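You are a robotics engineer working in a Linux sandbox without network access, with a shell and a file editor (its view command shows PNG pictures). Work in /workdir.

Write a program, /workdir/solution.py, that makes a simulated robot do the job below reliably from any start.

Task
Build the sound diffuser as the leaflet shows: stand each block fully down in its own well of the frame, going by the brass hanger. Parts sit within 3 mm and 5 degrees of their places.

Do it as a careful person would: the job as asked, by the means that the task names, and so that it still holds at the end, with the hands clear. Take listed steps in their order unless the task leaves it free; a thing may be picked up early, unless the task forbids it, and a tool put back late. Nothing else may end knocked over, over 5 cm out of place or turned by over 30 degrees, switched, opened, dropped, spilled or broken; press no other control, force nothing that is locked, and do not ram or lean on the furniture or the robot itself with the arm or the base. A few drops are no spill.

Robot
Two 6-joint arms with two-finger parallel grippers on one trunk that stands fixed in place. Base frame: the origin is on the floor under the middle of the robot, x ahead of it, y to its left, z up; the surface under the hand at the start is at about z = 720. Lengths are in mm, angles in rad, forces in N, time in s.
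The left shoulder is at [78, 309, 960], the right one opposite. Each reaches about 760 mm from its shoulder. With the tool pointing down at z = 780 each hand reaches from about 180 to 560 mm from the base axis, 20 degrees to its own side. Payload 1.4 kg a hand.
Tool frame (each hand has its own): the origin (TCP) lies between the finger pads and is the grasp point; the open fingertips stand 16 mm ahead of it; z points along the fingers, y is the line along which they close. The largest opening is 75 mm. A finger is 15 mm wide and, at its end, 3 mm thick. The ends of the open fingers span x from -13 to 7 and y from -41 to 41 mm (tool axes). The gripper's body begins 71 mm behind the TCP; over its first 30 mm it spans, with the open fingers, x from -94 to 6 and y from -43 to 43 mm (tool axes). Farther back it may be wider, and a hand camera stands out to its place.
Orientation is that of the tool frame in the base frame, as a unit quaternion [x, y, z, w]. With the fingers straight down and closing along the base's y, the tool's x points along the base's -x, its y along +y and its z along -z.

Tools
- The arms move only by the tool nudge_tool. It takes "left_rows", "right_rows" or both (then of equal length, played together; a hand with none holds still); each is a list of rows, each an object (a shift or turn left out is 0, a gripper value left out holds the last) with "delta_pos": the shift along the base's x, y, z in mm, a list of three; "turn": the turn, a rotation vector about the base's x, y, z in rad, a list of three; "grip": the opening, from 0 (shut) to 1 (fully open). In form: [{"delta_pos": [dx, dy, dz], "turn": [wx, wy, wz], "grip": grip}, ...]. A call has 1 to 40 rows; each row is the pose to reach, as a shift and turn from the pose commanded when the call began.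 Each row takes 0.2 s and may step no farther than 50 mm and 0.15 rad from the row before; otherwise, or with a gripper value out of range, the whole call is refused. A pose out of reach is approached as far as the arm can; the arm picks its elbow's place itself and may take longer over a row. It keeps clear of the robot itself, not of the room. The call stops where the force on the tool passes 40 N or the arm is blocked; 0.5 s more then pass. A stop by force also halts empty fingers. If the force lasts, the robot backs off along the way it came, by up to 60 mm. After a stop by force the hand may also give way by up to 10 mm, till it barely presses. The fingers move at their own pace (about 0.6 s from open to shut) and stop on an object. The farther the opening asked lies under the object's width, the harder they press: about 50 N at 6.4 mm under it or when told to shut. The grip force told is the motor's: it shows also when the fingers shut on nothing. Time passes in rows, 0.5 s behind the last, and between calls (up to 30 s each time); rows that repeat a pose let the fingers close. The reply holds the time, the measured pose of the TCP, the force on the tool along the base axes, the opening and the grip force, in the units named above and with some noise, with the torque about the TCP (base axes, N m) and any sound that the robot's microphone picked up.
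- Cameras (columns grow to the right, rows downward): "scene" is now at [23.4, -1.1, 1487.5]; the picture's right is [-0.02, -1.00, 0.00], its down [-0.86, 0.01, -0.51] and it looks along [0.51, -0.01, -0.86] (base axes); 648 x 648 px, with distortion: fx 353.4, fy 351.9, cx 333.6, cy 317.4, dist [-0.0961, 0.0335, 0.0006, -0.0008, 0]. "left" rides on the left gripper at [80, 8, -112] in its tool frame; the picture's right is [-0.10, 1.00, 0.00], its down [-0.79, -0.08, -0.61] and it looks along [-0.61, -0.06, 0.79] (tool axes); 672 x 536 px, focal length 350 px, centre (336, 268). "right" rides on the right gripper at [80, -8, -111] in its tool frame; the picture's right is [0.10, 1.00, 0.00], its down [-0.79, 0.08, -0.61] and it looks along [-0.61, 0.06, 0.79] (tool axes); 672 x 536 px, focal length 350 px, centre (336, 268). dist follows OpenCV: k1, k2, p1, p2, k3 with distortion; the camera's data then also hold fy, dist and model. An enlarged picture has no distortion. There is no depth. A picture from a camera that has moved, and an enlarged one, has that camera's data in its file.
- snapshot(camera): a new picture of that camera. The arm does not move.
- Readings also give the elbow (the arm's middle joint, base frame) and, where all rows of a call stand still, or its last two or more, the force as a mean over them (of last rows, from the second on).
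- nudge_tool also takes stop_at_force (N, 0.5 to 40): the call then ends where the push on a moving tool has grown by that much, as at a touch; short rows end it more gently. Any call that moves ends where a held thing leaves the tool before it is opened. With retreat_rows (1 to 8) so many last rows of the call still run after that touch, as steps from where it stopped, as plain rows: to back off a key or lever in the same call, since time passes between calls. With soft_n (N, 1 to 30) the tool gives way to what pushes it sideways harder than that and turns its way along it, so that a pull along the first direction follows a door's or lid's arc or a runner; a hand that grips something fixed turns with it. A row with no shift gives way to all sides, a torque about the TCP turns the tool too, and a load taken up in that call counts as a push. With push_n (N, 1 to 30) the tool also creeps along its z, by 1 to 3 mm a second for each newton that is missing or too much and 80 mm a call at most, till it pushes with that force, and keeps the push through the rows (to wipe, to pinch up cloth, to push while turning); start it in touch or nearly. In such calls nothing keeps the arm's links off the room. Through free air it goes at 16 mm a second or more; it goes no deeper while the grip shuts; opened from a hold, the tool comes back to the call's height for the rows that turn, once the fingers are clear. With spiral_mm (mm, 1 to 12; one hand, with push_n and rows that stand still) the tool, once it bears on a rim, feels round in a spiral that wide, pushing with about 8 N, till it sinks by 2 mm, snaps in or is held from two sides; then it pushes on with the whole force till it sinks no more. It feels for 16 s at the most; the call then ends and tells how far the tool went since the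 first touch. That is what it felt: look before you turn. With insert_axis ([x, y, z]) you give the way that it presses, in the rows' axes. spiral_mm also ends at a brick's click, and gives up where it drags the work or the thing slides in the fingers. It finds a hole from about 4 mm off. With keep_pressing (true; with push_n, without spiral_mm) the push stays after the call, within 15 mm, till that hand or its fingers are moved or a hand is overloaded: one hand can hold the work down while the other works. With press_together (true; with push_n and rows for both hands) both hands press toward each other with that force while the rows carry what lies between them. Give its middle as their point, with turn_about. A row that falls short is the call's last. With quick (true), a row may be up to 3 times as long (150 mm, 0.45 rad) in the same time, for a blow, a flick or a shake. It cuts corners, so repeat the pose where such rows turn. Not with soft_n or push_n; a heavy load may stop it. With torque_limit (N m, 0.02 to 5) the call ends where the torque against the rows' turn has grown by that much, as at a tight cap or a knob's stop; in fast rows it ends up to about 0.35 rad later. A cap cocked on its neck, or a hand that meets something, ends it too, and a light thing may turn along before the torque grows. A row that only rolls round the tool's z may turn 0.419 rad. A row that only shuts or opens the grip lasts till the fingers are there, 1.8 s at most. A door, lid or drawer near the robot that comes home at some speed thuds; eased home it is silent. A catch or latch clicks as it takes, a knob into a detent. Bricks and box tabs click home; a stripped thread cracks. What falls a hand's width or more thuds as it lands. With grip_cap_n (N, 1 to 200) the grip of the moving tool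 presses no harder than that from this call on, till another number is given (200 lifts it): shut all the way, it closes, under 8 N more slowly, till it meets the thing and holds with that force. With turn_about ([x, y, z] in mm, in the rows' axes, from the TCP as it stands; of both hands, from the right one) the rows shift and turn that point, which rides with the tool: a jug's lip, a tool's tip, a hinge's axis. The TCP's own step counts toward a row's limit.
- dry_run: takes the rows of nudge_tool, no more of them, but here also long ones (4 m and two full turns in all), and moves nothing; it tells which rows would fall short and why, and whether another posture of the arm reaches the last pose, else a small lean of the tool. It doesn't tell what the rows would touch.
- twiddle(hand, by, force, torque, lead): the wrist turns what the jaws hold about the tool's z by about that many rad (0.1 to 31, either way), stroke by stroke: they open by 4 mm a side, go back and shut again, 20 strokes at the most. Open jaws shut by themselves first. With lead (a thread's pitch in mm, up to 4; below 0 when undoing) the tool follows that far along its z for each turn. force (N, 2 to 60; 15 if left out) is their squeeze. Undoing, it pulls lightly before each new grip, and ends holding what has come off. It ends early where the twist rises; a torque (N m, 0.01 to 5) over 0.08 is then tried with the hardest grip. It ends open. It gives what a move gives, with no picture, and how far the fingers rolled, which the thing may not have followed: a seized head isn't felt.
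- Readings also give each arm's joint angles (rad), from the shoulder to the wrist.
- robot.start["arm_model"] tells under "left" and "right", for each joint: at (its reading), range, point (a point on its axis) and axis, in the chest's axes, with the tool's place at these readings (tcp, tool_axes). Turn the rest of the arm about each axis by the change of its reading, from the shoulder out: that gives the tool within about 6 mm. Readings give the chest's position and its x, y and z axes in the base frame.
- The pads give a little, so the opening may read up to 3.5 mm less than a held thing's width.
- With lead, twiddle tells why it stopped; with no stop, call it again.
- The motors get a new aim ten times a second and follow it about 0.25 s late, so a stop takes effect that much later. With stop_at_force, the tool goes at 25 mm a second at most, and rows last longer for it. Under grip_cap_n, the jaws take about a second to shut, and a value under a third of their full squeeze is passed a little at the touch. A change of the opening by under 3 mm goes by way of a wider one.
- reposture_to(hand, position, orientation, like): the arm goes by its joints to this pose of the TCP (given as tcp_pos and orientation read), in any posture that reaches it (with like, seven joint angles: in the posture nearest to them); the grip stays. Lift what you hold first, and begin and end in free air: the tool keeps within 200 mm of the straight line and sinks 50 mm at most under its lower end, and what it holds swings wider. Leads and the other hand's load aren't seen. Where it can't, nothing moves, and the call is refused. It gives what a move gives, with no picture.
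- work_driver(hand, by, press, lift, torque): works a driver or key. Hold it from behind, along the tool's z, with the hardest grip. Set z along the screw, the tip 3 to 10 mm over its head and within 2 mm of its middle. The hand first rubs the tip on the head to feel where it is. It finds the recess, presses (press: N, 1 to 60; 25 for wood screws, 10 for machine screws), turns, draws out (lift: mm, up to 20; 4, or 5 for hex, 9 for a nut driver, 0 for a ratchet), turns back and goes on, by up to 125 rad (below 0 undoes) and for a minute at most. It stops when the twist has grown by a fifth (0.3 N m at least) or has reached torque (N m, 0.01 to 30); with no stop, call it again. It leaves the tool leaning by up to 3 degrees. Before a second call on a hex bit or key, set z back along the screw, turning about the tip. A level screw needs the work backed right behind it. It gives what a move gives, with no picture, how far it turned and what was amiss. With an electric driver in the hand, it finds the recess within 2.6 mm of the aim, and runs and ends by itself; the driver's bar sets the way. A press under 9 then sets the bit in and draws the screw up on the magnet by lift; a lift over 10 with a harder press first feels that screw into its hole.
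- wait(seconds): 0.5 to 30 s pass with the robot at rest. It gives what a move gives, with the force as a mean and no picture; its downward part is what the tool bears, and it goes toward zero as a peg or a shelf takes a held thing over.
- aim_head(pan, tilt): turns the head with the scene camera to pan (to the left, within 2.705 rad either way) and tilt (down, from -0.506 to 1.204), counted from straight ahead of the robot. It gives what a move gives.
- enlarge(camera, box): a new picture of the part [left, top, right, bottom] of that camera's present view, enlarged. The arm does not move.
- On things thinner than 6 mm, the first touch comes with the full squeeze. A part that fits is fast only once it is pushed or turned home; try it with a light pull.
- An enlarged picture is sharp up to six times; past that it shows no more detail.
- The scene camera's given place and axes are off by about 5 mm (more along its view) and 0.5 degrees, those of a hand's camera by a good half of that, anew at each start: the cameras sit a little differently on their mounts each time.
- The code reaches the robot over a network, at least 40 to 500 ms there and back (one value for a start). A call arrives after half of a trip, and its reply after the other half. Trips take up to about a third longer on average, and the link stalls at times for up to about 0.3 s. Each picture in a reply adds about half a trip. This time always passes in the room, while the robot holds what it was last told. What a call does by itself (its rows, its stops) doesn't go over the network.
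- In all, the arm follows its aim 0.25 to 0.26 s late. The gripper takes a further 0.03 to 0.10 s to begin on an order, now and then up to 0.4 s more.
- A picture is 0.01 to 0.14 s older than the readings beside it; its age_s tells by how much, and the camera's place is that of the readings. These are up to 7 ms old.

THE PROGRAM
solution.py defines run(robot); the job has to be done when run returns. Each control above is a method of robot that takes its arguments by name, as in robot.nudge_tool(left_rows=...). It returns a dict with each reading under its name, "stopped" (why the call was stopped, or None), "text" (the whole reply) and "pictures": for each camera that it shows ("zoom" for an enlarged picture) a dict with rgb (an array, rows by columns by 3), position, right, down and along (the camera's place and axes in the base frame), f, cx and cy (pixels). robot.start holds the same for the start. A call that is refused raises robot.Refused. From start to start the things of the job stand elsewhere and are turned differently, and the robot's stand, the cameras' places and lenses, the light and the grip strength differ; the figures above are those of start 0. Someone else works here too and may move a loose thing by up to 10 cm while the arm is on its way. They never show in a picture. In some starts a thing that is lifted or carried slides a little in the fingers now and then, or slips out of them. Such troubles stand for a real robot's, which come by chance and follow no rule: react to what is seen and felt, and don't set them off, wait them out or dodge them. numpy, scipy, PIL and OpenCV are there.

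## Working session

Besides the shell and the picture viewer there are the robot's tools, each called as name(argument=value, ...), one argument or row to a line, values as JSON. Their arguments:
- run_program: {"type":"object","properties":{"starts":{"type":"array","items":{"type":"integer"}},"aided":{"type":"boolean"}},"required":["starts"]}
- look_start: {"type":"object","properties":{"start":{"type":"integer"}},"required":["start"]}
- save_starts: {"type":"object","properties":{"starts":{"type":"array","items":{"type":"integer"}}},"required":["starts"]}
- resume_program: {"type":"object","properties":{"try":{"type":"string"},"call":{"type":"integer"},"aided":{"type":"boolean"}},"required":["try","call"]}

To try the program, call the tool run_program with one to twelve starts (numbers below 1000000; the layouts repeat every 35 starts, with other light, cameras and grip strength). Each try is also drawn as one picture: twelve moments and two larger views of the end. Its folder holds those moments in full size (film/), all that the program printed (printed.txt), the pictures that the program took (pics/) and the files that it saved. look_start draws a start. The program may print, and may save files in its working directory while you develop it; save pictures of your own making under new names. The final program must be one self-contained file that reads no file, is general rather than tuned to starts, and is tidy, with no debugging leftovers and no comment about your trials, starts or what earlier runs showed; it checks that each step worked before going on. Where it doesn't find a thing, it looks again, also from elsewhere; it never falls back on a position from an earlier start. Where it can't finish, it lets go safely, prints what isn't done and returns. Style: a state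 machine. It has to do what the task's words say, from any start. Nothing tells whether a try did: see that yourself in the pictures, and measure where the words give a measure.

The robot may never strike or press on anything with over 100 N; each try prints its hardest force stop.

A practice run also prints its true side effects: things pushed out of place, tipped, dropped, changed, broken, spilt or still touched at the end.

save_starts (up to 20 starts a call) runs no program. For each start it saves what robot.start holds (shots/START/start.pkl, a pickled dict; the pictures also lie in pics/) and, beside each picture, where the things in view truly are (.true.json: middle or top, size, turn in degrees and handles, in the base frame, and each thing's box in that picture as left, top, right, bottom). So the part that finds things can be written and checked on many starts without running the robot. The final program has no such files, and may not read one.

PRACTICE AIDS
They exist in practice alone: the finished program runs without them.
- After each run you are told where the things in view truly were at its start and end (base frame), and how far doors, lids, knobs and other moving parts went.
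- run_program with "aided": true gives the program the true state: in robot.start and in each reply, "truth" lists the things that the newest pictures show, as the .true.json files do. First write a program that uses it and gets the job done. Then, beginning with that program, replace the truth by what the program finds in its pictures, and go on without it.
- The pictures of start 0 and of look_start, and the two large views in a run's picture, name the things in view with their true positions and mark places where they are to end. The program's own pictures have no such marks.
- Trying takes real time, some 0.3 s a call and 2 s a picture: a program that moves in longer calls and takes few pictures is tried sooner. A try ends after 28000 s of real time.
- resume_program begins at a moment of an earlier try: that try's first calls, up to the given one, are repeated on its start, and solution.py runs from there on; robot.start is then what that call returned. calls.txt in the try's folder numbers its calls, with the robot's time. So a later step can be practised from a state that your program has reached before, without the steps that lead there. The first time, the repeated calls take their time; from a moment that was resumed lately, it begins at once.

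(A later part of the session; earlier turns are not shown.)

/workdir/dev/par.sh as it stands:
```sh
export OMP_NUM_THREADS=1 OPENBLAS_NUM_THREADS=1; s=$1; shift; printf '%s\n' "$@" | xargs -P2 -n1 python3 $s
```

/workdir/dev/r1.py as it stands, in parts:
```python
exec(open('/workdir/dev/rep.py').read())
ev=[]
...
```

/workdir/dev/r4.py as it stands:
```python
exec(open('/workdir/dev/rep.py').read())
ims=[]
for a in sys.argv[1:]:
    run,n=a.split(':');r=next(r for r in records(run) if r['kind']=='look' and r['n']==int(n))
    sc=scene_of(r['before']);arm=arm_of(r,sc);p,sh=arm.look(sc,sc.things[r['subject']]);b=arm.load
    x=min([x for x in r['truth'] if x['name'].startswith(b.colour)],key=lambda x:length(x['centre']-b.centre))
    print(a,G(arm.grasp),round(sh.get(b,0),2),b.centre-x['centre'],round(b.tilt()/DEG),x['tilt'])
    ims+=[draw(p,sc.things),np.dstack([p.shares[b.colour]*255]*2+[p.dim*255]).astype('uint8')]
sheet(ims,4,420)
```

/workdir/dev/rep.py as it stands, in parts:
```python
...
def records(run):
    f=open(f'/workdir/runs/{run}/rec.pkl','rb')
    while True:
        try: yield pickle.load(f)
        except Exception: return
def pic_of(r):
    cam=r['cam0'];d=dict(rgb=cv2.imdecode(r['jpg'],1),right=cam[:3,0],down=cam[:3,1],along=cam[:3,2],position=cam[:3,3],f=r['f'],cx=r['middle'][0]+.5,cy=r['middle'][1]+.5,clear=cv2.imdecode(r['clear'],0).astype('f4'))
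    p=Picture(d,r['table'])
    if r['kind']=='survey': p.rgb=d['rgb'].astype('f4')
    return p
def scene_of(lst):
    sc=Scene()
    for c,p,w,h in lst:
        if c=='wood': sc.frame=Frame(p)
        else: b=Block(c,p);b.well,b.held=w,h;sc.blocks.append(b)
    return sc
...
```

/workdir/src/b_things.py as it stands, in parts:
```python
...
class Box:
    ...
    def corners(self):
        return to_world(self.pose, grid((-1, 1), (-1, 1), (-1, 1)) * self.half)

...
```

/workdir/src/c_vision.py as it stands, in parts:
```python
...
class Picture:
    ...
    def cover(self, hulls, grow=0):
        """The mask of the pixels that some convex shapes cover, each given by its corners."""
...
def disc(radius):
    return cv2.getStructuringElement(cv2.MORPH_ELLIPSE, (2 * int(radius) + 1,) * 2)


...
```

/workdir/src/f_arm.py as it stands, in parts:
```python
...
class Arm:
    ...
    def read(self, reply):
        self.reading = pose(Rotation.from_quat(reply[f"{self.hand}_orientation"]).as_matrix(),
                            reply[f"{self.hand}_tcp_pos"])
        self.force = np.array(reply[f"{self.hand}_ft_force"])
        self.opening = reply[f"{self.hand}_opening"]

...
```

```bash
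cd /workdir && cat src/e_scene.py
```

```text
# ---------------------------------------------------------------- finding the things

def joined(tiles, focal):
    """One picture's data from several enlarged parts of the same view."""
    maps = []
    for tile in tiles:
        scale = focal / tile["f"]
        maps.append(np.c_[scale * np.eye(2), scale * (0.5 - np.array([tile["cx"], tile["cy"]]))])
    low = np.min([warp[:, 2] for warp in maps], axis=0)
    high = np.max([warp @ (*tile["rgb"].shape[1::-1], 1) for warp, tile in zip(maps, tiles)], axis=0)
    total = 0
    for warp, tile in zip(maps, tiles):
        weight = np.outer(*(np.bartlett(count) for count in tile["rgb"].shape[:2]))[..., None]
        layers = np.dstack([tile["rgb"] * weight, weight]).astype(np.float32)
        total += cv2.warpAffine(layers, warp - np.outer(low, Z), tuple((high - low).astype(int)))
    return dict(tiles[0], rgb=total[..., :3] / (total[..., 3:] + 1e-9), f=focal, cx=0.5 - low[0], cy=0.5 - low[1],
                clear=cv2.erode((total[..., 3] > 0).astype(np.float32), disc(2)))


def blobs(mask, closing, opening):
    """The outer contours of a mask, once gaps and thin parts of the given radii are gone."""
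    mask = cv2.morphologyEx(mask.astype(np.uint8), cv2.MORPH_CLOSE, disc(closing))
    mask = cv2.morphologyEx(mask, cv2.MORPH_OPEN, disc(opening))
    return cv2.findContours(mask, cv2.RETR_EXTERNAL, cv2.CHAIN_APPROX_NONE)[0]


def quadrangle(contour):
    """The corners of the four straight sides that best follow a contour."""
    points = contour[:, 0].astype(np.float32)
    rough = cv2.boxPoints(cv2.minAreaRect(points))
    sides = length(points[:, None] - (rough + np.roll(rough, 1, axis=0)) / 2).argmin(axis=1)
    if np.bincount(sides, minlength=4).min() < 5:
        return rough
    lines = [cv2.fitLine(points[sides == side], cv2.DIST_WELSCH, 1.5, 0.01, 0.01).ravel() for side in range(4)]
    lines = np.array([(dy, -dx, dx * y - dy * x) for dx, dy, x, y in lines])
    corners = np.cross(lines, np.roll(lines, 1, axis=0))
    return corners[:, :2] / corners[:, 2:] if np.abs(corners[:, 2]).min() > 0.5 else rough


def read_plan(picture):
    """The colour for each well, from the leaflet's view from above; None if the picture doesn't show that."""
    colours = [colour for colour, count in BLOCK_COUNT.items() for _ in range(count)]
    paper = cv2.morphologyEx(blurred(picture.rgb, 1.5), cv2.MORPH_CLOSE, np.ones((161, 161), np.uint8))
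    inked = (picture.rgb < 0.7 * paper).any(axis=2)
    cells = np.array(WELLS)[:, None] * WELL_PITCH + grid(*[spaced(-10, 10, 5)] * 2)
    corners = np.float32([(1, 1), (-1, 1), (-1, -1), (1, -1)]) * FRAME_WIDTH / 2
    best = None, 0.18
    for contour in blobs(inked, 0, 12):
        quad = cv2.convexHull(quadrangle(contour), clockwise=True)
        if len(quad) != 4 or not np.isclose(cv2.contourArea(contour), cv2.contourArea(quad), rtol=0.15):
            continue
        maps = [cv2.getPerspectiveTransform(np.roll(corners, turn, axis=0), quad) for turn in range(4)]
        tabs = [-sample(picture.chroma[..., 1], cv2.perspectiveTransform(HANGER[None, :, :2], warp)).mean()
                for warp in maps]
        chroma = sample(picture.chroma, cv2.perspectiveTransform(cells, maps[int(np.argmax(tabs))]))
        misfit = np.array([hue_misfit(chroma, colour).mean(axis=1) for colour in colours]).T
        rows, columns = linear_sum_assignment(misfit)
        worst = (misfit[rows, columns] / 2 + length(chroma.std(axis=1))).max()
        if worst < best[1] and max(tabs) > 0.2 + sorted(tabs)[-2]:
            best = {well: colours[column] for well, column in zip(WELLS, columns)}, worst
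    return best[0]


def sweep(picture, thing, things, places, radius, step, axes=(X, Y)):
    """Slides a thing around each of some poses; gives the pose that suits the picture best for each, best first."""
    shifts = grid(*[spaced(-radius, radius, step)] * 2) @ axes
    moves = np.array([pose(position=shift) for shift in shifts])
    found = []
    for thing.pose in places:
        outline = unhidden(picture, thing, things)
        if len(outline) > 10:
            sigma = max(2, int(0.5 * step * picture.scale(thing.centre)))
            scores = match(picture, thing.colour, outline, moves, sigma) / (len(outline) + 30)
            found.append((scores.max(), moves[scores.argmax()] @ thing.pose))
    return [place for _, place in sorted(found, key=lambda entry: -entry[0])]


class Scene:
    """What is known of the frame and the blocks."""

    def __init__(self):
        self.frame = None
        self.blocks = []
        self.bare_spots = None

    @property
    def things(self):
        return [self.frame] * (self.frame is not None) + self.blocks

    @property
    def seated(self):
        return [block for block in self.blocks if block.well]

    @property
    def loose(self):
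        return [block for block in self.blocks if not block.well and not block.held]

    def besides(self, *some):
        return [thing for thing in self.things if thing not in some]

    def block_in(self, well):
        return next((block for block in self.blocks if block.well == well), None)

    def missing(self):
        return [colour for colour, count in BLOCK_COUNT.items()
                if sum(block.colour == colour for block in self.blocks) < count]

    def freedom_of(self, thing, scale=1.0):
        """How far a thing may be off its pose; the frame carries the blocks that stand in it."""
        if thing is self.frame:
            return [thing, *self.seated], scale * thing.freedom(1.2, 0.7 * DEG)
        return [thing], scale * thing.leeway()

    def height_in_well(self, block):
        """How far a block is from being fully down."""
        return block.foot()[2] - self.frame.top() + WELL_DEPTH

    def move_frame(self, place):
        move = place @ inverse(self.frame.pose)
        for thing in (self.frame, *self.seated):
            thing.pose = move @ thing.pose

    def fit_frame(self, picture):
        """Settles the frame on the nearest edges and tells how well it suits them."""
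        fit = Fit([picture], self.things, [self.freedom_of(self.frame, 4)])
        fit.search([self.frame, *self.seated])
        fit.refine(things=[self.frame])
        seen = Evidence(picture, self.frame, self.things)
        return seen.share * seen.count / (seen.count + 10)

    def find_frame(self, picture):
        """Finds the frame where it was, or else anywhere; its turn is kept as near as may be to the old one."""
        known = self.frame and self.frame.pose
        if self.frame and self.fit_frame(picture) > 0.55:
            return True
        probe = Frame(pose(position=(TABLE_Z + FRAME_HEIGHT / 2) * Z))
        before = probe.pose if known is None else known
        self.frame = self.frame or Frame(before)
        wood = picture.shares["wood"] * picture.clear
        detail = blurred(np.abs(cv2.Laplacian(picture.rgb[..., 1], -1)) * cv2.erode(wood, disc(3)), 40)
        best = before, 0.4
        for _ in range(5):
            pixel = cv2.minMaxLoc(detail)[3]
            cv2.circle(detail, pixel, 110, 0, -1)
            middle = picture.on_plane(pixel, before[2, 3])
            places = [pose(turned(yaw * DEG * Z) @ before[:3, :3], middle) for yaw in range(-45, 45, 5)]
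            for place in sweep(picture, probe, [], places, 60, 3)[:2]:
                self.move_frame(place)
                share = self.fit_frame(picture)
                if share > best[1]:
                    best = self.frame.pose, share
            if best[1] > 0.7:
                break
        self.move_frame(best[0])
        if best[0] is before and known is None:
            self.frame = None
        return best[0] is not before

    def hanger_signs(self, picture):
        """For each side of the frame, how much of a hanger's place is in view and how much of that is brass."""
        brass = picture.shares["yellow"] + picture.shares["wood"] * (picture.rgb[..., 0] > 240)
        signs = []
        for turn in QUARTER_TURNS:
            points = to_world(self.frame.pose @ turn, HANGER)
            pixels = picture.project(points)
            seen = sample(picture.clear, pixels) > 0.99
            for thing in self.things:
                seen &= ~thing.hides(picture.centre, points, 2)
            signs.append((seen.mean(), sample(brass, pixels)[seen].sum() / (seen.sum() + 3)))
        return np.array(signs)

    def find_blocks(self, picture):
        """Keeps the blocks that the picture bears out or cannot show, and looks for the others."""
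        unseen = []
        for block in sorted(self.loose, key=lambda block: length(block.centre - picture.centre)):
            if Evidence(picture, block, self.things).count < 25:
                unseen.append(block)
                self.blocks.remove(block)
            elif not self.stays(picture, block):
                self.blocks.remove(block)
        self.add_blocks(picture)
        # The seated blocks come last, since a fallen one may hide them.
        self.blocks = [block for block in self.blocks if not block.well or self.stays(picture, block)]
        self.add_blocks(picture)
        for block in unseen:
            if block.colour in self.missing():
                self.blocks.append(block)

    def stays(self, picture, block):
        """Settles a block on the nearest edges, and tells whether it may still be there."""
        fit = Fit([picture], self.things, [self.freedom_of(block)])
        fit.refine(things=[block])
        seen = Evidence(picture, block, self.things)
        if seen.count >= 25 and seen.share <= (0.45 if block.well else 0.6): note("gone", block.colour, block.well, seen.share, seen.count) #DBG
        if block.well:
            fit.reset()
            return seen.count < 25 or seen.share > 0.45
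        return seen.share > 0.6 and not self.frame.well_of(block)

    def add_blocks(self, picture):
        for stances, enough in ((FLAT_STANCES, 0.8), (FLAT_STANCES, 0.8), (ALL_STANCES, 0.5)):
            for colour, pixel in self.unexplained(picture):
                block = Block(colour, np.eye(4))
                if colour in self.missing() and self.place([picture], block, pixel, stances, enough):
                    block.doubtful = not block.well and (stances is ALL_STANCES or not block.stands_on_table())
                    self.blocks.append(block)

    def refit(self, pictures, block):
        """Settles a block by several pictures, and gives it another stance if that suits them better."""
        Fit(pictures, self.things, [self.freedom_of(block, 2)]).refine(things=[block])
        self.place(pictures, block, pictures[0].project(block.centre), ALL_STANCES, self.suits(pictures, block) + 0.02)

    def unexplained(self, picture):
        """The colour and the middle of each patch that could be a missing block, the nearest first."""
        scale = picture.focal / length(self.frame.centre - picture.centre)
        patches = []
        for colour in self.missing():
            known = picture.cover([block.corners() for block in self.blocks if block.colour == colour], 2)
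            mask = (picture.shares[colour] * picture.clear > 0.5) & ~known
            for contour in blobs(mask, 2 * scale, 4 * scale):
                pixel = contour[:, 0].mean(axis=0)
                point = picture.on_plane(pixel, TABLE_Z + 30)
                if WORK_AREA.distance(point) < 0 and 300 < cv2.contourArea(contour) / picture.scale(point) ** 2 < 16000:
                    patches.append((length(point - picture.centre), colour, pixel))
        return [patch[1:] for patch in sorted(patches, key=lambda patch: patch[0])]

    def place(self, pictures, block, pixel, stances, enough):
        """Gives a block the most suitable pose at a pixel of the first picture, if there is one that is good enough."""
        before = block.pose
        best = before, enough
        for place in self.trials(pictures, block, pixel, stances):
            best = max(best, (place, self.suits(pictures, block)), key=lambda entry: entry[1])
        block.pose = best[0]
        block.well = self.frame.well_of(block)
        if best[0] is not before: note("found", block.colour, block.centre, block.tilt() / DEG, block.well, best[1]) #DBG
        return best[0] is not before

    def trials(self, pictures, block, pixel, stances):
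        """Puts a block into each well, and in each stance on each support, at a pixel; yields each pose."""
        picture, frame, things = pictures[0], self.frame, [*self.besides(block), block]
        floors, over_frame = [TABLE_Z + TRAY_FLOOR / 2], picture.on_plane(pixel, frame.top() + 30) - 30 * Z
        if frame.distance(over_frame) < 20:
            floors += [frame.top() - WELL_DEPTH / 2, frame.top()]
            floors += sorted({round(other.top()) for other in self.seated if other.distance(over_frame) < 40})
        for well in WELLS:
            if length(frame.mouth(well)[:3, 3] - over_frame) < 60 and not self.block_in(well):
                block.pose = frame.seat(well, block.colour)
                yield block.pose
        for floor, rotations in itertools.product(floors, stances):
            places = [pose(turn, picture.on_plane(pixel, floor + np.abs(turn[2]) @ block.half)) for turn in rotations]
            tilted = rotations is TILTED
            for block.pose in sweep(picture, block, things, places, 16 if tilted else 40, 4)[:8 if tilted else 2]:
                if not tilted:
                    Fit(pictures, things, [self.freedom_of(block, 2)]).refine(things=[block])
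                    yield block.pose
                if stances is ALL_STANCES:
                    fit = Fit(pictures, things, [([block], block.freedom(8, 8 * DEG, 8, 8 * DEG))])
                    fit.search([block])
                    fit.refine(things=[block])
                    yield block.pose

    def suits(self, pictures, block):
        """How well a block's pose suits some pictures and the other things; the plainer stances are favoured."""
        seen = [Evidence(picture, block, self.things) for picture in pictures]
        plain = 0.12 * bool(self.frame.well_of(block)) - 0.03 * (block.tilt() > 2 * DEG) - 0.04 * (not block.is_flat())
        shares = sum(view.share * view.count for view in seen) / sum(view.count + 4 for view in seen)
        return shares + plain - 0.3 * self.cannot_be(block)

    def cannot_be(self, block):
        """Whether a block reaches into another thing, or floats."""
        others, well = self.besides(block), self.frame.well_of(block)
        if well:
            return self.block_in(well) in others
        core = to_world(block.pose, grid(*[(-0.7, 0, 0.7)] * 3) * block.half)
        sunk = to_local(self.frame.pose, core[self.frame.distance(core) < -2])
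        wells = np.round(sunk[:, :2] / WELL_PITCH)
        alone = all(thing.distance(block.surface(10)).min() > 10 for thing in others)
        return ((wells != wells[:1]).any() or (sunk[:, 2] < 0).any() or alone and block.bottom() > TABLE_Z + TRAY_RIM + 5
                or any(thing.distance(core).min() < -2 for thing in others if thing is not self.frame))


def bare_spots(picture):
    """Points in front of the robot around which the picture shows nothing but table."""
    light = picture.rgb[..., 1]
    grey = picture.shares["grey"] * picture.clear > 0.5
    spots = grid(spaced(280, 520, 10), spaced(-500, 500, 10), [TABLE_Z])
    pixels = picture.project(spots)
    bare = grey & (light > 0.5 * np.percentile(sample(light, pixels), 60))
    room = cv2.distanceTransform(cv2.medianBlur(bare.astype(np.uint8), 5), cv2.DIST_L2, 5)
    return spots[sample(room, pixels) > 42 * picture.scale(spots)]
```

```bash
cd /workdir && cat src/g_plan.py
```

```text
# ---------------------------------------------------------------- planning

SAFE_LEVEL = TABLE_Z + 135  # above everything that stands on the table or in the frame
BETWEEN_ARMS = np.array([350.0, 0.0, TABLE_Z])
RELEASE_OPENING = BLOCK_WIDTH + 9
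RUN_UP = 18.0  # how far from a block the fingertips start a push
MOST_SLACK = 2.0
EXTRA_TRANSFER = 2.5  # the cost of handling a block once more
EASY = 6.0  # a transfer that costs less is made without looking for a way to ease it
SYMMETRIES = np.array([turn @ pose(turned(flip * X)) for flip in (0, np.pi) for turn in QUARTER_TURNS])


def clearance(tools, points, obstacles, enough=30.0):
    """For each tool pose, the least distance from some points of the tool to the obstacles."""
    placed = at_each(tools, points)
    gaps = np.full(placed.shape[:2], enough)
    for box in obstacles:
        reach = length(box.half) + enough
        near = placed[..., 2] < box.top() + enough
        for axis in (0, 1):
            near &= np.abs(placed[..., axis] - box.centre[axis]) < reach
        gaps[near] = np.minimum(gaps[near], box.distance(placed[near]))
    return gaps.min(axis=1)


def shortfall(values, wanted, least):
    """A cost that grows from 0 to 1 as values fall from wanted to least, and is endless below that."""
    return np.where(values < least, np.inf, np.maximum(wanted - values, 0) / (wanted - least))


def bulk(arm):
    """Points on the hand and on what it holds, in tool axes."""
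    points = arm.gripper.points(arm.opening if arm.load else FULL_OPENING)
    return np.r_[points, to_local(arm.pose, arm.load.surface(12))] if arm.load else points


def raised(arm, tool, level):
    """A tool pose, lifted until no part of the hand or its load is below a level."""
    return shifted(tool, max(0.0, level - to_world(tool, bulk(arm))[:, 2].min()) * Z)


def drawn_off(arm, tool, level):
    """A tool pose, moved up along the flats of the fingers until no part of the hand is below a level."""
    up = Z - tool[2, 1] * tool[:3, 1]
    return shifted(tool, up / up[2] * (raised(arm, tool, level) - tool)[2, 3])


def route(arm, goal, obstacles, lowest):
    """Waypoints up, across and down to a goal, no higher than the obstacles call for."""
    gap, points = 30 if arm.load else 20, bulk(arm)
    shift, turn = difference(arm.pose, goal)
    shares = np.linspace(0, 1, 2 + int(max(length(shift[:2]) / 120, length(turn) / 0.3)))
    for level in np.arange(lowest, SAFE_LEVEL + 100, 8):
        straight = between(raised(arm, arm.pose, level), raised(arm, goal, level), shares)
        way = [arm.drawn_in(raised(arm, tool, level)) for tool in straight]
        passed = np.concatenate([between(*leg, np.linspace(0, 1, 12)) for leg in zip(way, way[1:])])
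        if clearance(passed, points, [TABLE_WITH_TRAYS, *obstacles]).min() >= gap:
            break
    return [*way, goal]


def best_view(arm, points, things, swing=0):
    """The high tool pose whose camera sees most of some points, and which of them it sees.

    Among equally good ones it has the points in the middle and its heading swung by so many degrees from outward.
    """
    options = grid(range(-80, 81, 10), range(-100, 101, 20), (-15, 0, 15, 30), range(250, 650, 25), (55, 130))
    azimuth, turn, lean, radius, height = options.T
    tools = np.tile(np.eye(4), (len(options), 1, 1))
    tools[:, :3, :3] = Rotation.from_euler("ZY", np.c_[azimuth + turn, -lean] * DEG).as_matrix() @ TOOL_DOWN
    tools[:, :2, 3] = arm.linkage.base[:2] + radius[:, None] * np.c_[np.cos(azimuth * DEG), np.sin(azimuth * DEG)]
    tools[:, 2, 3] = SAFE_LEVEL + height
    usable = arm.linkage.room(tools) > 0.15
    for hull in arm.gripper.hulls(FULL_OPENING):
        x, y, _ = at_each(tools, hull).T
        usable &= ((200 < x) & (x < 690) & (np.abs(y - 150 * arm.linkage.side) < 450)).all(axis=0)
    tools, costs = tools[usable], (np.abs(turn - swing) / 1000 + np.abs(lean - 15) / 1000 + height / 2000)[usable]
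    cameras = tools @ arm.mount
    right, down, depth = np.moveaxis((points - cameras[:, None, :3, 3]) @ cameras[:, :3, :3], -1, 0)
    off_middle = np.maximum(np.abs(right) / 0.8, np.abs(down + 0.33 * depth) / 0.33) / np.maximum(depth, 1)
    seen = (off_middle < 1) & (depth < 550)
    for thing in things:
        seen &= ~thing.hides(cameras[:, None, :3, 3], points, 2)
    best = ((seen * (1 - 0.2 * off_middle ** 2)).mean(axis=1) * (1 - costs)).argmax()
    return tools[best], seen[best]


def grasps_of(block):
    """Tool poses, in a block's axes, that take it near its upper end or in its middle, with their costs."""
    depths = sorted({5.0, 8.0, 13.0, 20.0, block.half[2]})
    leans, depths, offsets = grid(np.arange(-90, 90, 5) * DEG, depths, (-9, 0, 9)).T
    tools = np.array([pose(tool_axes(0, lean), (offset, 0, block.half[2] - depth))
                      for lean, depth, offset in zip(leans, depths, offsets)])
    return tools, 1.2 * ((np.minimum(depths, 32) - 20) / 15) ** 2 + 0.08 * np.abs(offsets)


def strain(arm, tools, slack):
    """The cost of each tool pose for the arm's joints, and of the setbacks that it has had there."""
    above = tools + np.outer(np.r_[Z, 0], (0, 0, 0, 70))
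    room = np.minimum(arm.linkage.room(tools), arm.linkage.room(above))
    return (2 * shortfall(room, 0.24, 0.1 - 0.02 * slack) ** 2 + 0.15 * arm.linkage.angles(tools)[..., 5] ** 2
            + 1.5 * arm.setbacks_at(tools))


class Berth:
    """A pose in which a block stands or could stand. With slack, the hand may come so much nearer to things."""

    def __init__(self, block, place, obstacles, well=None, slack=0.0):
        self.box, self.obstacles, self.well, self.slack = Box(place, 2 * block.half), obstacles, well, slack

    def serve(self, arm, grasps):
        """For each grasp: the cost of serving the berth with it in the best way, and the block's pose for that."""
        places = self.box.pose @ SYMMETRIES
        tools = places[:, None] @ grasps
        leans = np.arcsin(np.clip(-tools[..., 2, 0], -1, 1)) / DEG
        costs = strain(arm, tools, self.slack) + ((leans - 12) / 36) ** 2
        if self.well:
            # Leant back, the camera looks along the block and cannot tell whether it is upright.
            costs += (np.maximum(leans - 42, 0) / 10) ** 2 + shortfall(leans, -2, -17)
        costs[(tools[..., 2, 2] > -0.2) | (np.abs(tools[..., 2, 1]) > 0.72)] = np.inf
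        usable = np.isfinite(costs)
        costs[usable] += self.crowding(arm.gripper, tools[usable], RELEASE_OPENING if self.well else BLOCK_WIDTH)[0]
        return costs.min(axis=0), places[costs.argmin(axis=0)]

    def crowding(self, gripper, tools, opening):
        """The cost of what is near the hand at each tool pose, and how far above it the fingers have to let go."""
        fingers = gripper.fingers(opening)
        gaps, drops = clearance(tools, fingers, self.obstacles), np.zeros(len(tools))
        if self.well:
            tools = tools.copy()
            for _ in range(6):
                tight = gaps < 1.5
                drops[tight] += 2
                tools[tight, 2, 3] += 2
                gaps[tight] = clearance(tools[tight], fingers, self.obstacles, 2.0)
            costs = 0.6 * shortfall(-drops, 0, -8 - self.slack)
        else:
            lowest = at_each(tools, fingers)[..., 2].min(axis=1)
            costs = 3 * shortfall(gaps, 18, 4.5 - self.slack) ** 2
            costs += shortfall(lowest, TABLE_Z + TRAY_RIM + 4, min(self.box.bottom(), TABLE_Z + TRAY_FLOOR) + 3)
        floor = at_each(tools, gripper.body)[..., 2].min(axis=1) - TABLE_Z - TRAY_RIM + 4
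        body_gaps = np.minimum(clearance(tools, gripper.body, [TRUNK, *self.obstacles]), floor)
        return costs + 2 * shortfall(body_gaps, 22, 6 - self.slack) ** 2, drops

    def is_free(self):
        """Whether the block can come down into this place."""
        column = np.array([shifted(self.box.pose, height * Z) for height in (0, 40, 80)])
        loose = [thing for thing in self.obstacles if isinstance(thing, Block) and thing.well in (None, self.well)]
        return clearance(column, to_local(self.box.pose, self.box.surface(10)), loose).min() > 3 - self.slack


@dataclasses.dataclass
class Transfer:
    """An arm takes a block from one pose to another. grasp is the tool's pose in the block's axes.

    With a push, the shut fingers start at grasp and shove the block by that shift.
    """

    arm: Arm
    block: Block
    grasp: np.ndarray
    source: np.ndarray
    target: np.ndarray
    cost: float
    well: tuple = None
    push: np.ndarray = None


def cheapest(transfers):
    return min(filter(None, transfers), key=lambda transfer: transfer.cost, default=None)


def first_of(transfers):
    return next(filter(None, transfers), None)


def followed_by(first, second):
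    """The first of two transfers at the cost of both, if both can be made."""
    return first and second and dataclasses.replace(first, cost=first.cost + second.cost + EXTRA_TRANSFER)


class Planner:
    """Finds transfers for one block, as if the ignored thing were gone."""

    def __init__(self, arms, scene, block, ignored=None, slack=0.0):
        self.arms, self.scene, self.block, self.slack = arms, scene, block, slack
        self.obstacles = scene.besides(block, ignored)
        self.grasps, self.grasp_costs = grasps_of(block)
        self.source, self.served = self.berth(block.pose), {}

    def berth(self, place, well=None):
        return Berth(self.block, place, self.obstacles, well, self.slack)

    def serve(self, berth, arm):
        if (berth, arm) not in self.served:
            self.served[berth, arm] = berth.serve(arm, self.grasps)
        return self.served[berth, arm]

    def least_cost(self, berth):
        return min(self.serve(berth, arm)[0].min() for arm in self.arms)

    def link(self, source, target):
        """The best transfer between two berths, if there is one."""
        holder = next((arm for arm in self.arms if arm.load is self.block), None)
        if holder and source is self.source:
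            (cost,), (place,) = target.serve(holder, holder.grasp[None])
            usable = np.isfinite(cost) and holder.reaches(place @ holder.grasp)
            return Transfer(holder, self.block, holder.grasp, None, place, cost, target.well) if usable else None
        found = []
        for arm in self.arms:
            take_costs, sources = self.serve(source, arm)
            if np.isinf(take_costs).all():
                continue
            put_costs, targets = self.serve(target, arm)
            costs = take_costs + put_costs + self.grasp_costs
            for k in np.argsort(costs)[:min(30, np.isfinite(costs).sum())]:
                grasp, places = self.grasps[k], (sources[k], targets[k])
                if all(arm.reaches(shifted(place @ grasp, lift * Z)) for place in places for lift in (0, 50)):
                    found.append(Transfer(arm, self.block, grasp, *places, costs[k], target.well))
                    break
        return cheapest(found)

    def spots(self, near, count):
        """Some roomy places on the bare table, well apart and as near to a point as may be."""
        spots = self.scene.bare_spots
        room = np.min([thing.distance(spots + 20 * Z) for thing in self.obstacles], axis=0)
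        costs = length((spots - near)[:, :2]) + 150 * shortfall(room, 110, 58)
        for _ in range(count):
            if np.isinf(costs).all():
                return
            spot = spots[costs.argmin()]
            costs[length(spots - spot) < 70] = np.inf
            yield spot

    def resting(self, spot, rotation):
        return self.berth(pose(rotation, spot + np.abs(rotation[2]) @ self.block.half * Z))

    def by_way_of(self, berth, onward):
        """The transfer to a berth from which one of the onward berths can be served, at the cost of both."""
        first = self.link(self.source, berth)
        return first and followed_by(first, cheapest(self.link(berth, target) for target in onward))

    def to_place(self, place):
        return self.link(self.source, self.berth(place)) if self.berth(place).is_free() else None

    def to_well(self, well):
        """Takes the block into a well or, if that is too hard, to a place on the table from which it is easier."""
        seat = self.berth(self.scene.frame.seat(well, self.block.colour), well)
        if not seat.is_free():
            return None
        direct = self.link(self.source, seat)
        if self.block.held or direct and direct.cost < 2 + EXTRA_TRANSFER:
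            return direct
        if np.isinf(self.least_cost(self.source) + self.least_cost(seat)):
            return None
        relays = [self.by_way_of(self.resting(spot, turn), [seat])
                  for spot in self.spots(BETWEEN_ARMS, 3) for turn in STANDING[:5:4]]
        stood_up = self.stand_up()
        return cheapest([direct, *relays, stood_up and dataclasses.replace(stood_up, cost=stood_up.cost + EASY)])

    def stand_up(self):
        """Stands a lying block on the table, or else lays it where an arm can do so."""
        if self.block.tilt() < 30 * DEG:
            return None
        moves = []
        for arm in self.arms:
            for spot in self.spots(arm.front, 2):
                offset = spot - arm.linkage.base
                outward = turned(np.arctan2(offset[1], offset[0]) * Z)
                # A squat block may be let go on its edge: it settles on its end.
                leans = (0, 20 * DEG) if self.block.half[2] < self.block.half[0] else (0,)
                berths = [self.resting(spot, outward @ turned(lean * Y)) for lean in leans]
                moves += [self.link(self.source, berth) for berth in berths]
                moves.append(self.by_way_of(self.resting(spot, outward @ turned(90 * DEG * Y)), berths))
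        return cheapest(moves)

    def aside(self):
        """Takes the block to a place where it is in nobody's way; it is laid down only if it cannot be stood."""
        spots = [spot for arm in self.arms for spot in self.spots(arm.front, 2)
                 if self.block.held or length((spot - self.block.centre)[:2]) > 60]

        def put(stances):
            return cheapest(self.link(self.source, self.resting(spot, turn)) for spot in spots for turn in stances)

        return put(STANDING[:5:4]) or self.stand_up() or put(LYING[::4])

    def shove(self):
        """Pushes a block that no hand can take, so that it turns or comes away from what is near it."""
        block, moves = self.block, []
        first, second = np.argsort(np.abs(block.pose[2, :3]))[:2]
        inertia = (block.half[first] ** 2 + block.half[second] ** 2) / 3
        skin = to_local(block.pose, block.surface(10))
        least_gap = min(clearance(block.pose[None], skin, self.obstacles)[0] - 1, 3)
        for (across, along), sign, end, distance in itertools.product(
                ((first, second), (second, first)), (-1, 1), (-1, 0, 1), (25, 50)):
            inward, offset = sign * block.pose[:3, across], end * (block.half[along] - 10) * block.pose[:3, along]
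            direction, share = unit(inward * (1, 1, 0)), distance / (offset @ offset + inertia)
            place = pose(turned(0.8 * share * np.cross(offset, direction) * Z) @ block.pose[:3, :3],
                         block.centre + share * inertia * direction)
            if clearance(place[None], skin, self.obstacles)[0] < least_gap:
                continue
            arm, tool, cost = self.pusher(block.centre + offset - block.half[across] * inward, direction, distance)
            if np.isfinite(cost):
                cost += min(self.least_cost(self.berth(place)), 4 * EASY + length(place[:3, 3] - BETWEEN_ARMS) / 5)
                moves.append(Transfer(arm, block, inverse(block.pose) @ tool, block.pose, place, cost + distance / 50,
                                      push=(RUN_UP + distance) * direction))
        return cheapest(moves)

    def pusher(self, point, direction, distance):
        """The best arm and tool pose from which shut fingertips push a point of the block, and the cost."""
        options = grid(range(-120, 121, 15), range(-15, 61, 15)) * DEG
        tools = np.array([pose(tool_axes(*option), point - RUN_UP * direction) for option in options])
        tools = tools @ pose(position=-8 * Z)
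        found = []
        for arm in self.arms:
            hand, costs = arm.gripper.points(0), np.abs(options[:, 1])
            for lift in (0, 20, 40):
                lifted = pose(position=lift * Z) @ tools
                costs += shortfall(clearance(lifted, hand, [self.block, *self.obstacles]), RUN_UP - 5, 6) / 3
            for gone in (0, RUN_UP, RUN_UP + distance):
                pushing = pose(position=gone * direction) @ tools
                costs += (strain(arm, pushing, 0) + self.source.crowding(arm.gripper, pushing, 0)[0]) / 3
            found.append((arm, tools[costs.argmin()], costs.min()))
        return min(found, key=lambda entry: entry[2])


def next_transfer(arms, scene, wells, due, movable):
    """The transfer that does most for getting one of the due blocks into one of the wells, the first if it can be."""
    on_frame = [block for block in movable if block.bottom() > TABLE_Z + TRAY_RIM + 3]
    due = [block for block in due if block in on_frame] or due

    def filling(ignored=None, slack=0.0):
        planners = [Planner(arms, scene, block, ignored, slack) for block in due if block is not ignored]
        return first_of(cheapest(planner.to_well(well) for planner in planners) for well in wells)

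    def aside(block, slack=0.0):
        return Planner(arms, scene, block, slack=slack).aside()

    best = cheapest(aside(block) for block in on_frame if block not in due) or filling()
    if best and best.cost < EASY:
        return best
    needed = [*due, *(Box(scene.frame.mouth(well), (WELL_WIDTH, WELL_WIDTH, 200)) for well in wells)]
    gaps = {block: min(box.distance(block.surface(10)).min() for box in needed if box is not block) for block in movable}
    near = sorted((block for block in movable if gaps[block] < 45), key=gaps.get)
    for block in near:
        eased = filling(ignored=block)
        if eased and (not best or eased.cost + EXTRA_TRANSFER < best.cost):
            best = cheapest([best, followed_by(aside(block), eased)])
    return (best or filling(slack=MOST_SLACK)
            or cheapest(Planner(arms, scene, block).shove() for block in due if not block.well and not aside(block))
            or first_of(aside(block, MOST_SLACK) for block in near + due)
            or cheapest(Planner(arms, scene, block).shove() for block in near if not block.well))
```

```bash
cd /workdir && cat dev/util.py dev/build.py dev/sab.py; python3 dev/build.py; python3 dev/r4.py 015_start52:71 015_start52:74 011_start3:61 015_start44:144
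```

```text
import glob,pickle,time,sys
for f in sorted(glob.glob('/workdir/src/[a-y]_*.py')): exec(compile(open(f).read(),f,'exec'))
np.set_printoptions(precision=2,suppress=True,linewidth=170)
S=[0,1,2,3,4,7,9,10,13,14,17,19]
def from_truth(tr):
    out=[]
    for t in tr:
        if 'diffuser block' in t['name']: out.append(Block(t['name'].split()[0],pose(turned(Z*t['yaw']*DEG),t['centre'])))
        elif 'frame' in t['name']: out.append(Frame(pose(turned(Z*(t['yaw']+90)*DEG),t['centre'])@pose(position=14*X)))
    return out
def draw(pic,things,k=1):
    im=cv2.resize((pic.rgb*(0.6+0.4*pic.clear[...,None])).clip(0,255).astype('uint8'),None,fx=k,fy=k,interpolation=cv2.INTER_CUBIC)
    for t in things:
        o=in_view(pic,t,things);o=o[o.kinds!=FACE]
        if not len(o):continue
        off,st=find_edges(pic,t.colour,o,3)
        for p,a,b in zip(pic.project(o.points),off,st):
            cv2.circle(im,tuple((((p+.5)*k-.5)*16).astype(int)),16,(0,255,0) if b>.12 and abs(a)<1.5 else (255,0,255),-1,cv2.LINE_AA,4)
    return im
def sheet(ims,n,w=None,path='/tmp/g.png'):
    if w: ims=[cv2.resize(i,(w,i.shape[0]*w//i.shape[1]),interpolation=cv2.INTER_AREA) for i in ims]
    H=max(i.shape[0] for i in ims);W=max(i.shape[1] for i in ims)
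    ims=[np.pad(i,((0,H-i.shape[0]),(0,W-i.shape[1]),(0,0))) for i in ims]
    while len(ims)%n: ims.append(ims[0]*0)
    cv2.imwrite(path,np.vstack([np.hstack(ims[i:i+n]) for i in range(0,len(ims),n)])[...,::-1])
def note(*a): pass
note_move=note_look=note
def d6(a,b):
    s,t=difference(a,b);return np.r_[s,t/DEG].round(1)
import glob,sys,re
# usage: build.py [final | experiment.py]
parts=[open(f).read() for f in sorted(glob.glob('/workdir/src/[a-z]_*.py'))]
s=''.join(parts)
if sys.argv[1:]==['final']: s=''.join(l for l in s.splitlines(True) if '#DBG' not in l)
else:
    s+=open('/workdir/dev/debug.py').read()
    for f in sys.argv[1:]: s+=open(f).read()
open('/workdir/solution.py','w').write(s);compile(s,'solution.py','exec');print(len(s.splitlines()),'lines')
class _Sab(_Spy):
    def nudge_tool(s,**k):
        call=_Spy.__getattr__(s,'nudge_tool');key='left_rows' if 'left_rows' in k else 'right_rows';rows=k[key]
        if 'rng' not in _LAST: _LAST['rng']=np.random.default_rng(int(abs(np.asarray(s.start['pictures']['scene']['rgb']).sum())));_LAST['drops']=0
        if _LAST.get('state')=='CARRY' and len(rows)>6 and _LAST['drops']<6 and _LAST['rng'].random()<0.38:
            _LAST['drops']+=1;n=int(_LAST['rng'].integers(0,len(rows)-3));note('SABOTAGE',n,len(rows));rows=[dict(r) for r in rows[:n+2]]
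            for r in rows[n:]: r['grip']=0.75
            call(**{key:rows});r=dict(call(**{key:[{'grip':0}]}));r['stopped']='sabotage';return r
        return call(**k)
def run(robot): Job(_Sab(robot)).run()
2187 lines
015_start52:71 [-1.4 -0.2  6.9 41.4] 0.73 [-13.23  -2.86   2.77] 13 1
015_start52:74 [-12.4   0.3  14.8  60.6] 0.71 [-7.95 -4.61 -2.78] 19 10
011_start3:61 [ 2.8  0.3 32.4  7.2] 0.67 [ 9.7  -1.29 -2.73] 14 14
015_start44:144 [-4.3  0.2 13.7 74.2] 0.73 [ 4.02  5.67 -5.96] 14 175
```

View /tmp/g.png

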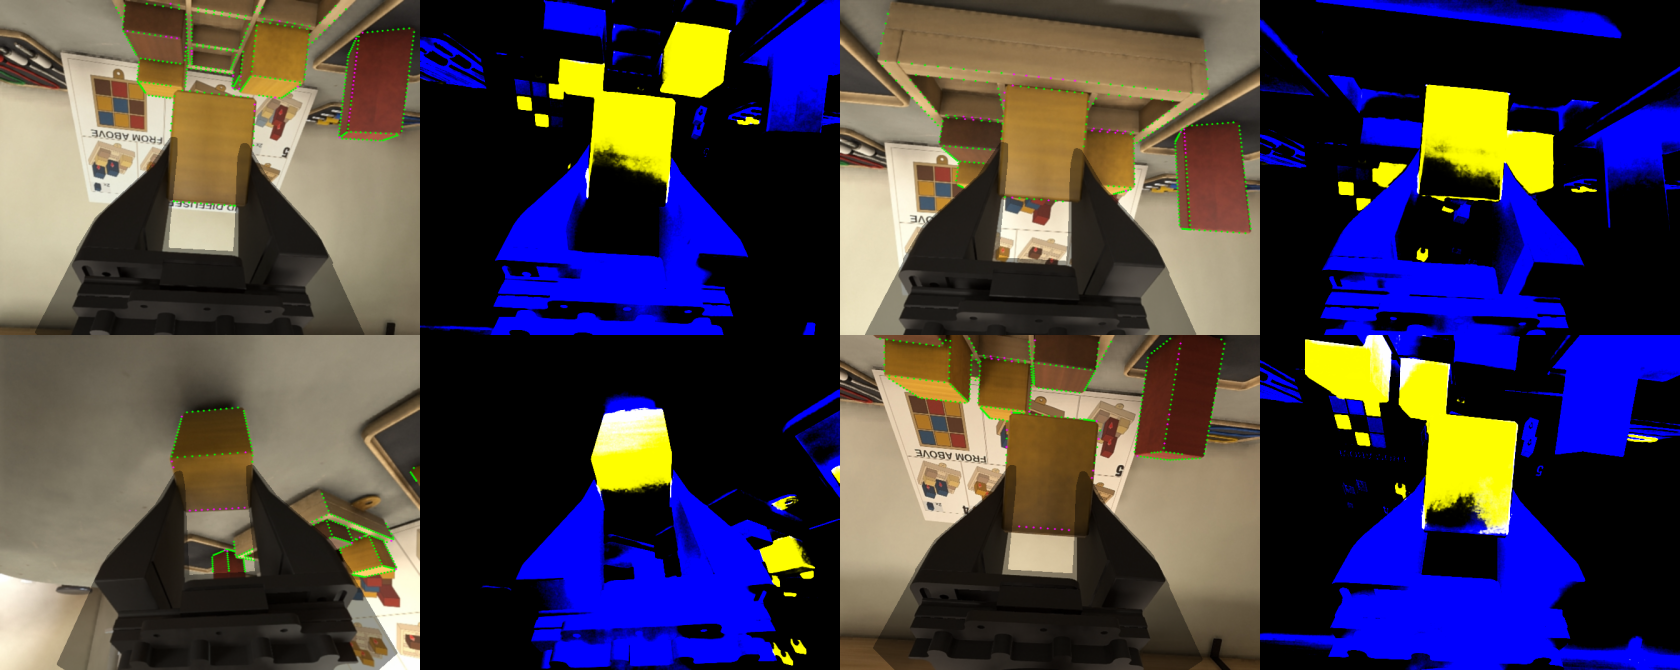

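```bash
cd /workdir && cat > dev/c1.py <<'EOF'
exec(open('/workdir/dev/rep.py').read())
import collections
for run in sys.argv[1:]:
    acc=collections.defaultdict(list)
    for r in records(run):
        if r['kind']!='look' or not any(t[3] for t in r['before']): continue
        sc=scene_of(r['after']);p=pic_of(r);p.pose=r['cam'];b=next(b for b in sc.blocks if b.held)
        m=cv2.erode(p.cover([b.corners()]).astype('uint8')*(p.clear>.99),disc(8))>0
        if m.sum()<200: continue
        acc[b.colour].append([r['n']]+[p.shares[k][m].mean() for k in HUES]+list(np.percentile(p.chroma[m],[5,95],axis=0).T.ravel()))
    for c,v in acc.items():
        v=np.array(v);k=list(HUES).index(c)+1;w=v[v[:,k].argmin()]
        print(run,c,len(v),'mean own %.2f'%v[:,k].mean(),'worst',int(w[0]),{h:round(x,2) for h,x in zip(HUES,w[1:8].tolist()) if x>.04},w[8:])
EOF
bash dev/par.sh dev/c1.py 015_start35 015_start36 015_start38 015_start39 015_start42 015_start44 015_start46 015_start52 011_start3 011_start2 | sort -k2,2
```

```text
011_start2 blue 18 mean own 0.94 worst 79 {'yellow': 0.3, 'blue': 0.68} [-0.38  0.29 -1.19  0.36]
011_start3 blue 17 mean own 0.83 worst 118 {'yellow': 0.51, 'blue': 0.42, 'grey': 0.06} [-0.33  0.29 -1.07  0.34]
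015_start35 blue 24 mean own 0.91 worst 100 {'blue': 0.67, 'red': 0.32} [-0.43  0.81 -0.19  0.4 ]
015_start36 blue 21 mean own 0.89 worst 116 {'yellow': 0.42, 'blue': 0.55} [-0.36  0.29 -1.14  0.36]
015_start38 blue 15 mean own 0.63 worst 130 {'blue': 0.09, 'red': 0.88} [-0.14  0.87 -0.24  0.23]
015_start39 blue 16 mean own 0.89 worst 122 {'yellow': 0.57, 'blue': 0.38} [-0.34  0.3  -1.13  0.36]
015_start42 blue 24 mean own 0.95 worst 104 {'yellow': 0.42, 'blue': 0.55} [-0.39  0.29 -1.12  0.39]
015_start46 blue 17 mean own 0.92 worst 118 {'yellow': 0.39, 'blue': 0.58} [-0.36  0.28 -1.03  0.33]
015_start52 blue 19 mean own 0.84 worst 91 {'blue': 0.15, 'red': 0.84} [-0.27  0.78 -0.18  0.3 ]
011_start2 brown 13 mean own 0.85 worst 14 {'brown': 0.73, 'wood': 0.2, 'cloth': 0.07} [ 0.17  0.42 -0.52 -0.2 ]
011_start3 brown 11 mean own 0.88 worst 12 {'brown': 0.65, 'wood': 0.35} [ 0.15  0.34 -0.3  -0.12]
015_start35 brown 21 mean own 0.85 worst 39 {'brown': 0.54, 'wood': 0.4, 'cloth': 0.05} [ 0.14  0.46 -0.5  -0.16]
015_start36 brown 18 mean own 0.87 worst 13 {'brown': 0.56, 'wood': 0.22, 'cloth': 0.22} [ 0.17  0.46 -0.56 -0.19]
015_start38 brown 13 mean own 0.89 worst 16 {'brown': 0.55, 'wood': 0.45} [ 0.16  0.36 -0.31 -0.19]
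015_start39 brown 12 mean own 0.83 worst 19 {'brown': 0.53, 'wood': 0.15, 'grey': 0.31} [-0.01  0.39 -0.43  0.07]
015_start42 brown 12 mean own 0.88 worst 33 {'brown': 0.65, 'wood': 0.35} [ 0.1   0.37 -0.4  -0.12]
015_start44 brown 17 mean own 0.94 worst 25 {'brown': 0.71, 'wood': 0.29} [ 0.16  0.4  -0.38 -0.11]
015_start46 brown 16 mean own 0.89 worst 25 {'brown': 0.54, 'wood': 0.16, 'cloth': 0.3} [ 0.17  0.47 -0.62 -0.14]
015_start52 brown 11 mean own 0.93 worst 13 {'brown': 0.7, 'wood': 0.3} [ 0.15  0.31 -0.23 -0.11]
011_start2 red 34 mean own 0.88 worst 110 {'brown': 0.23, 'red': 0.72, 'cloth': 0.06} [ 0.33  1.08 -0.5  -0.06]
011_start3 red 14 mean own 0.83 worst 150 {'yellow': 0.13, 'blue': 0.41, 'red': 0.45} [-0.34  0.94 -1.15  0.36]
015_start35 red 14 mean own 0.91 worst 150 {'brown': 0.25, 'red': 0.72} [ 0.31  1.07 -0.41 -0.07]
015_start36 red 20 mean own 0.81 worst 162 {'yellow': 0.41, 'red': 0.49, 'cloth': 0.1} [ 0.28  0.95 -1.51 -0.31]
015_start38 red 28 mean own 0.80 worst 153 {'blue': 0.64, 'red': 0.36} [-0.35  0.82 -0.22  0.37]
015_start39 red 21 mean own 0.90 worst 156 {'brown': 0.09, 'yellow': 0.23, 'red': 0.67} [ 0.29  0.91 -1.13 -0.01]
015_start42 red 13 mean own 0.90 worst 135 {'brown': 0.27, 'red': 0.68} [ 0.38  0.91 -0.45 -0.03]
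015_start44 red 3 mean own 0.99 worst 38 {'red': 0.99} [ 0.47  0.95 -0.31 -0.03]
015_start46 red 14 mean own 0.91 worst 144 {'brown': 0.21, 'red': 0.73, 'cloth': 0.05} [ 0.34  1.05 -0.46 -0.04]
015_start52 red 49 mean own 0.91 worst 136 {'blue': 0.74, 'red': 0.22} [-0.37  0.64 -0.07  0.37]
011_start2 yellow 32 mean own 0.91 worst 45 {'brown': 0.22, 'yellow': 0.59, 'cloth': 0.16} [ 0.24  0.47 -1.38 -0.33]
011_start3 yellow 42 mean own 0.92 worst 105 {'brown': 0.54, 'yellow': 0.31, 'wood': 0.06, 'cloth': 0.09} [ 0.27  0.44 -1.16 -0.18]
015_start35 yellow 19 mean own 0.85 worst 85 {'brown': 0.46, 'yellow': 0.36, 'wood': 0.1, 'cloth': 0.08} [ 0.23  0.42 -1.13 -0.25]
015_start36 yellow 24 mean own 0.87 worst 86 {'brown': 0.49, 'yellow': 0.34, 'wood': 0.12, 'cloth': 0.05} [ 0.25  0.41 -1.07 -0.21]
015_start38 yellow 29 mean own 0.88 worst 89 {'red': 0.99} [ 0.63  0.83 -0.17 -0.05]
015_start39 yellow 43 mean own 0.88 worst 88 {'brown': 0.43, 'yellow': 0.38, 'wood': 0.13, 'cloth': 0.06} [ 0.19  0.42 -0.99 -0.27]
015_start42 yellow 25 mean own 0.88 worst 75 {'brown': 0.35, 'yellow': 0.54, 'wood': 0.1} [ 0.21  0.41 -1.19 -0.25]
015_start44 yellow 61 mean own 0.94 worst 138 {'brown': 0.63, 'yellow': 0.08, 'wood': 0.28} [ 0.2   0.39 -0.96 -0.17]
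015_start46 yellow 31 mean own 0.83 worst 103 {'yellow': 0.33, 'blue': 0.38, 'wood': 0.06, 'cloth': 0.15, 'grey': 0.07} [-0.39  0.55 -1.18  0.36]
015_start52 yellow 31 mean own 0.84 worst 42 {'brown': 0.49, 'yellow': 0.35, 'wood': 0.12} [ 0.18  0.4  -0.86 -0.25]
```

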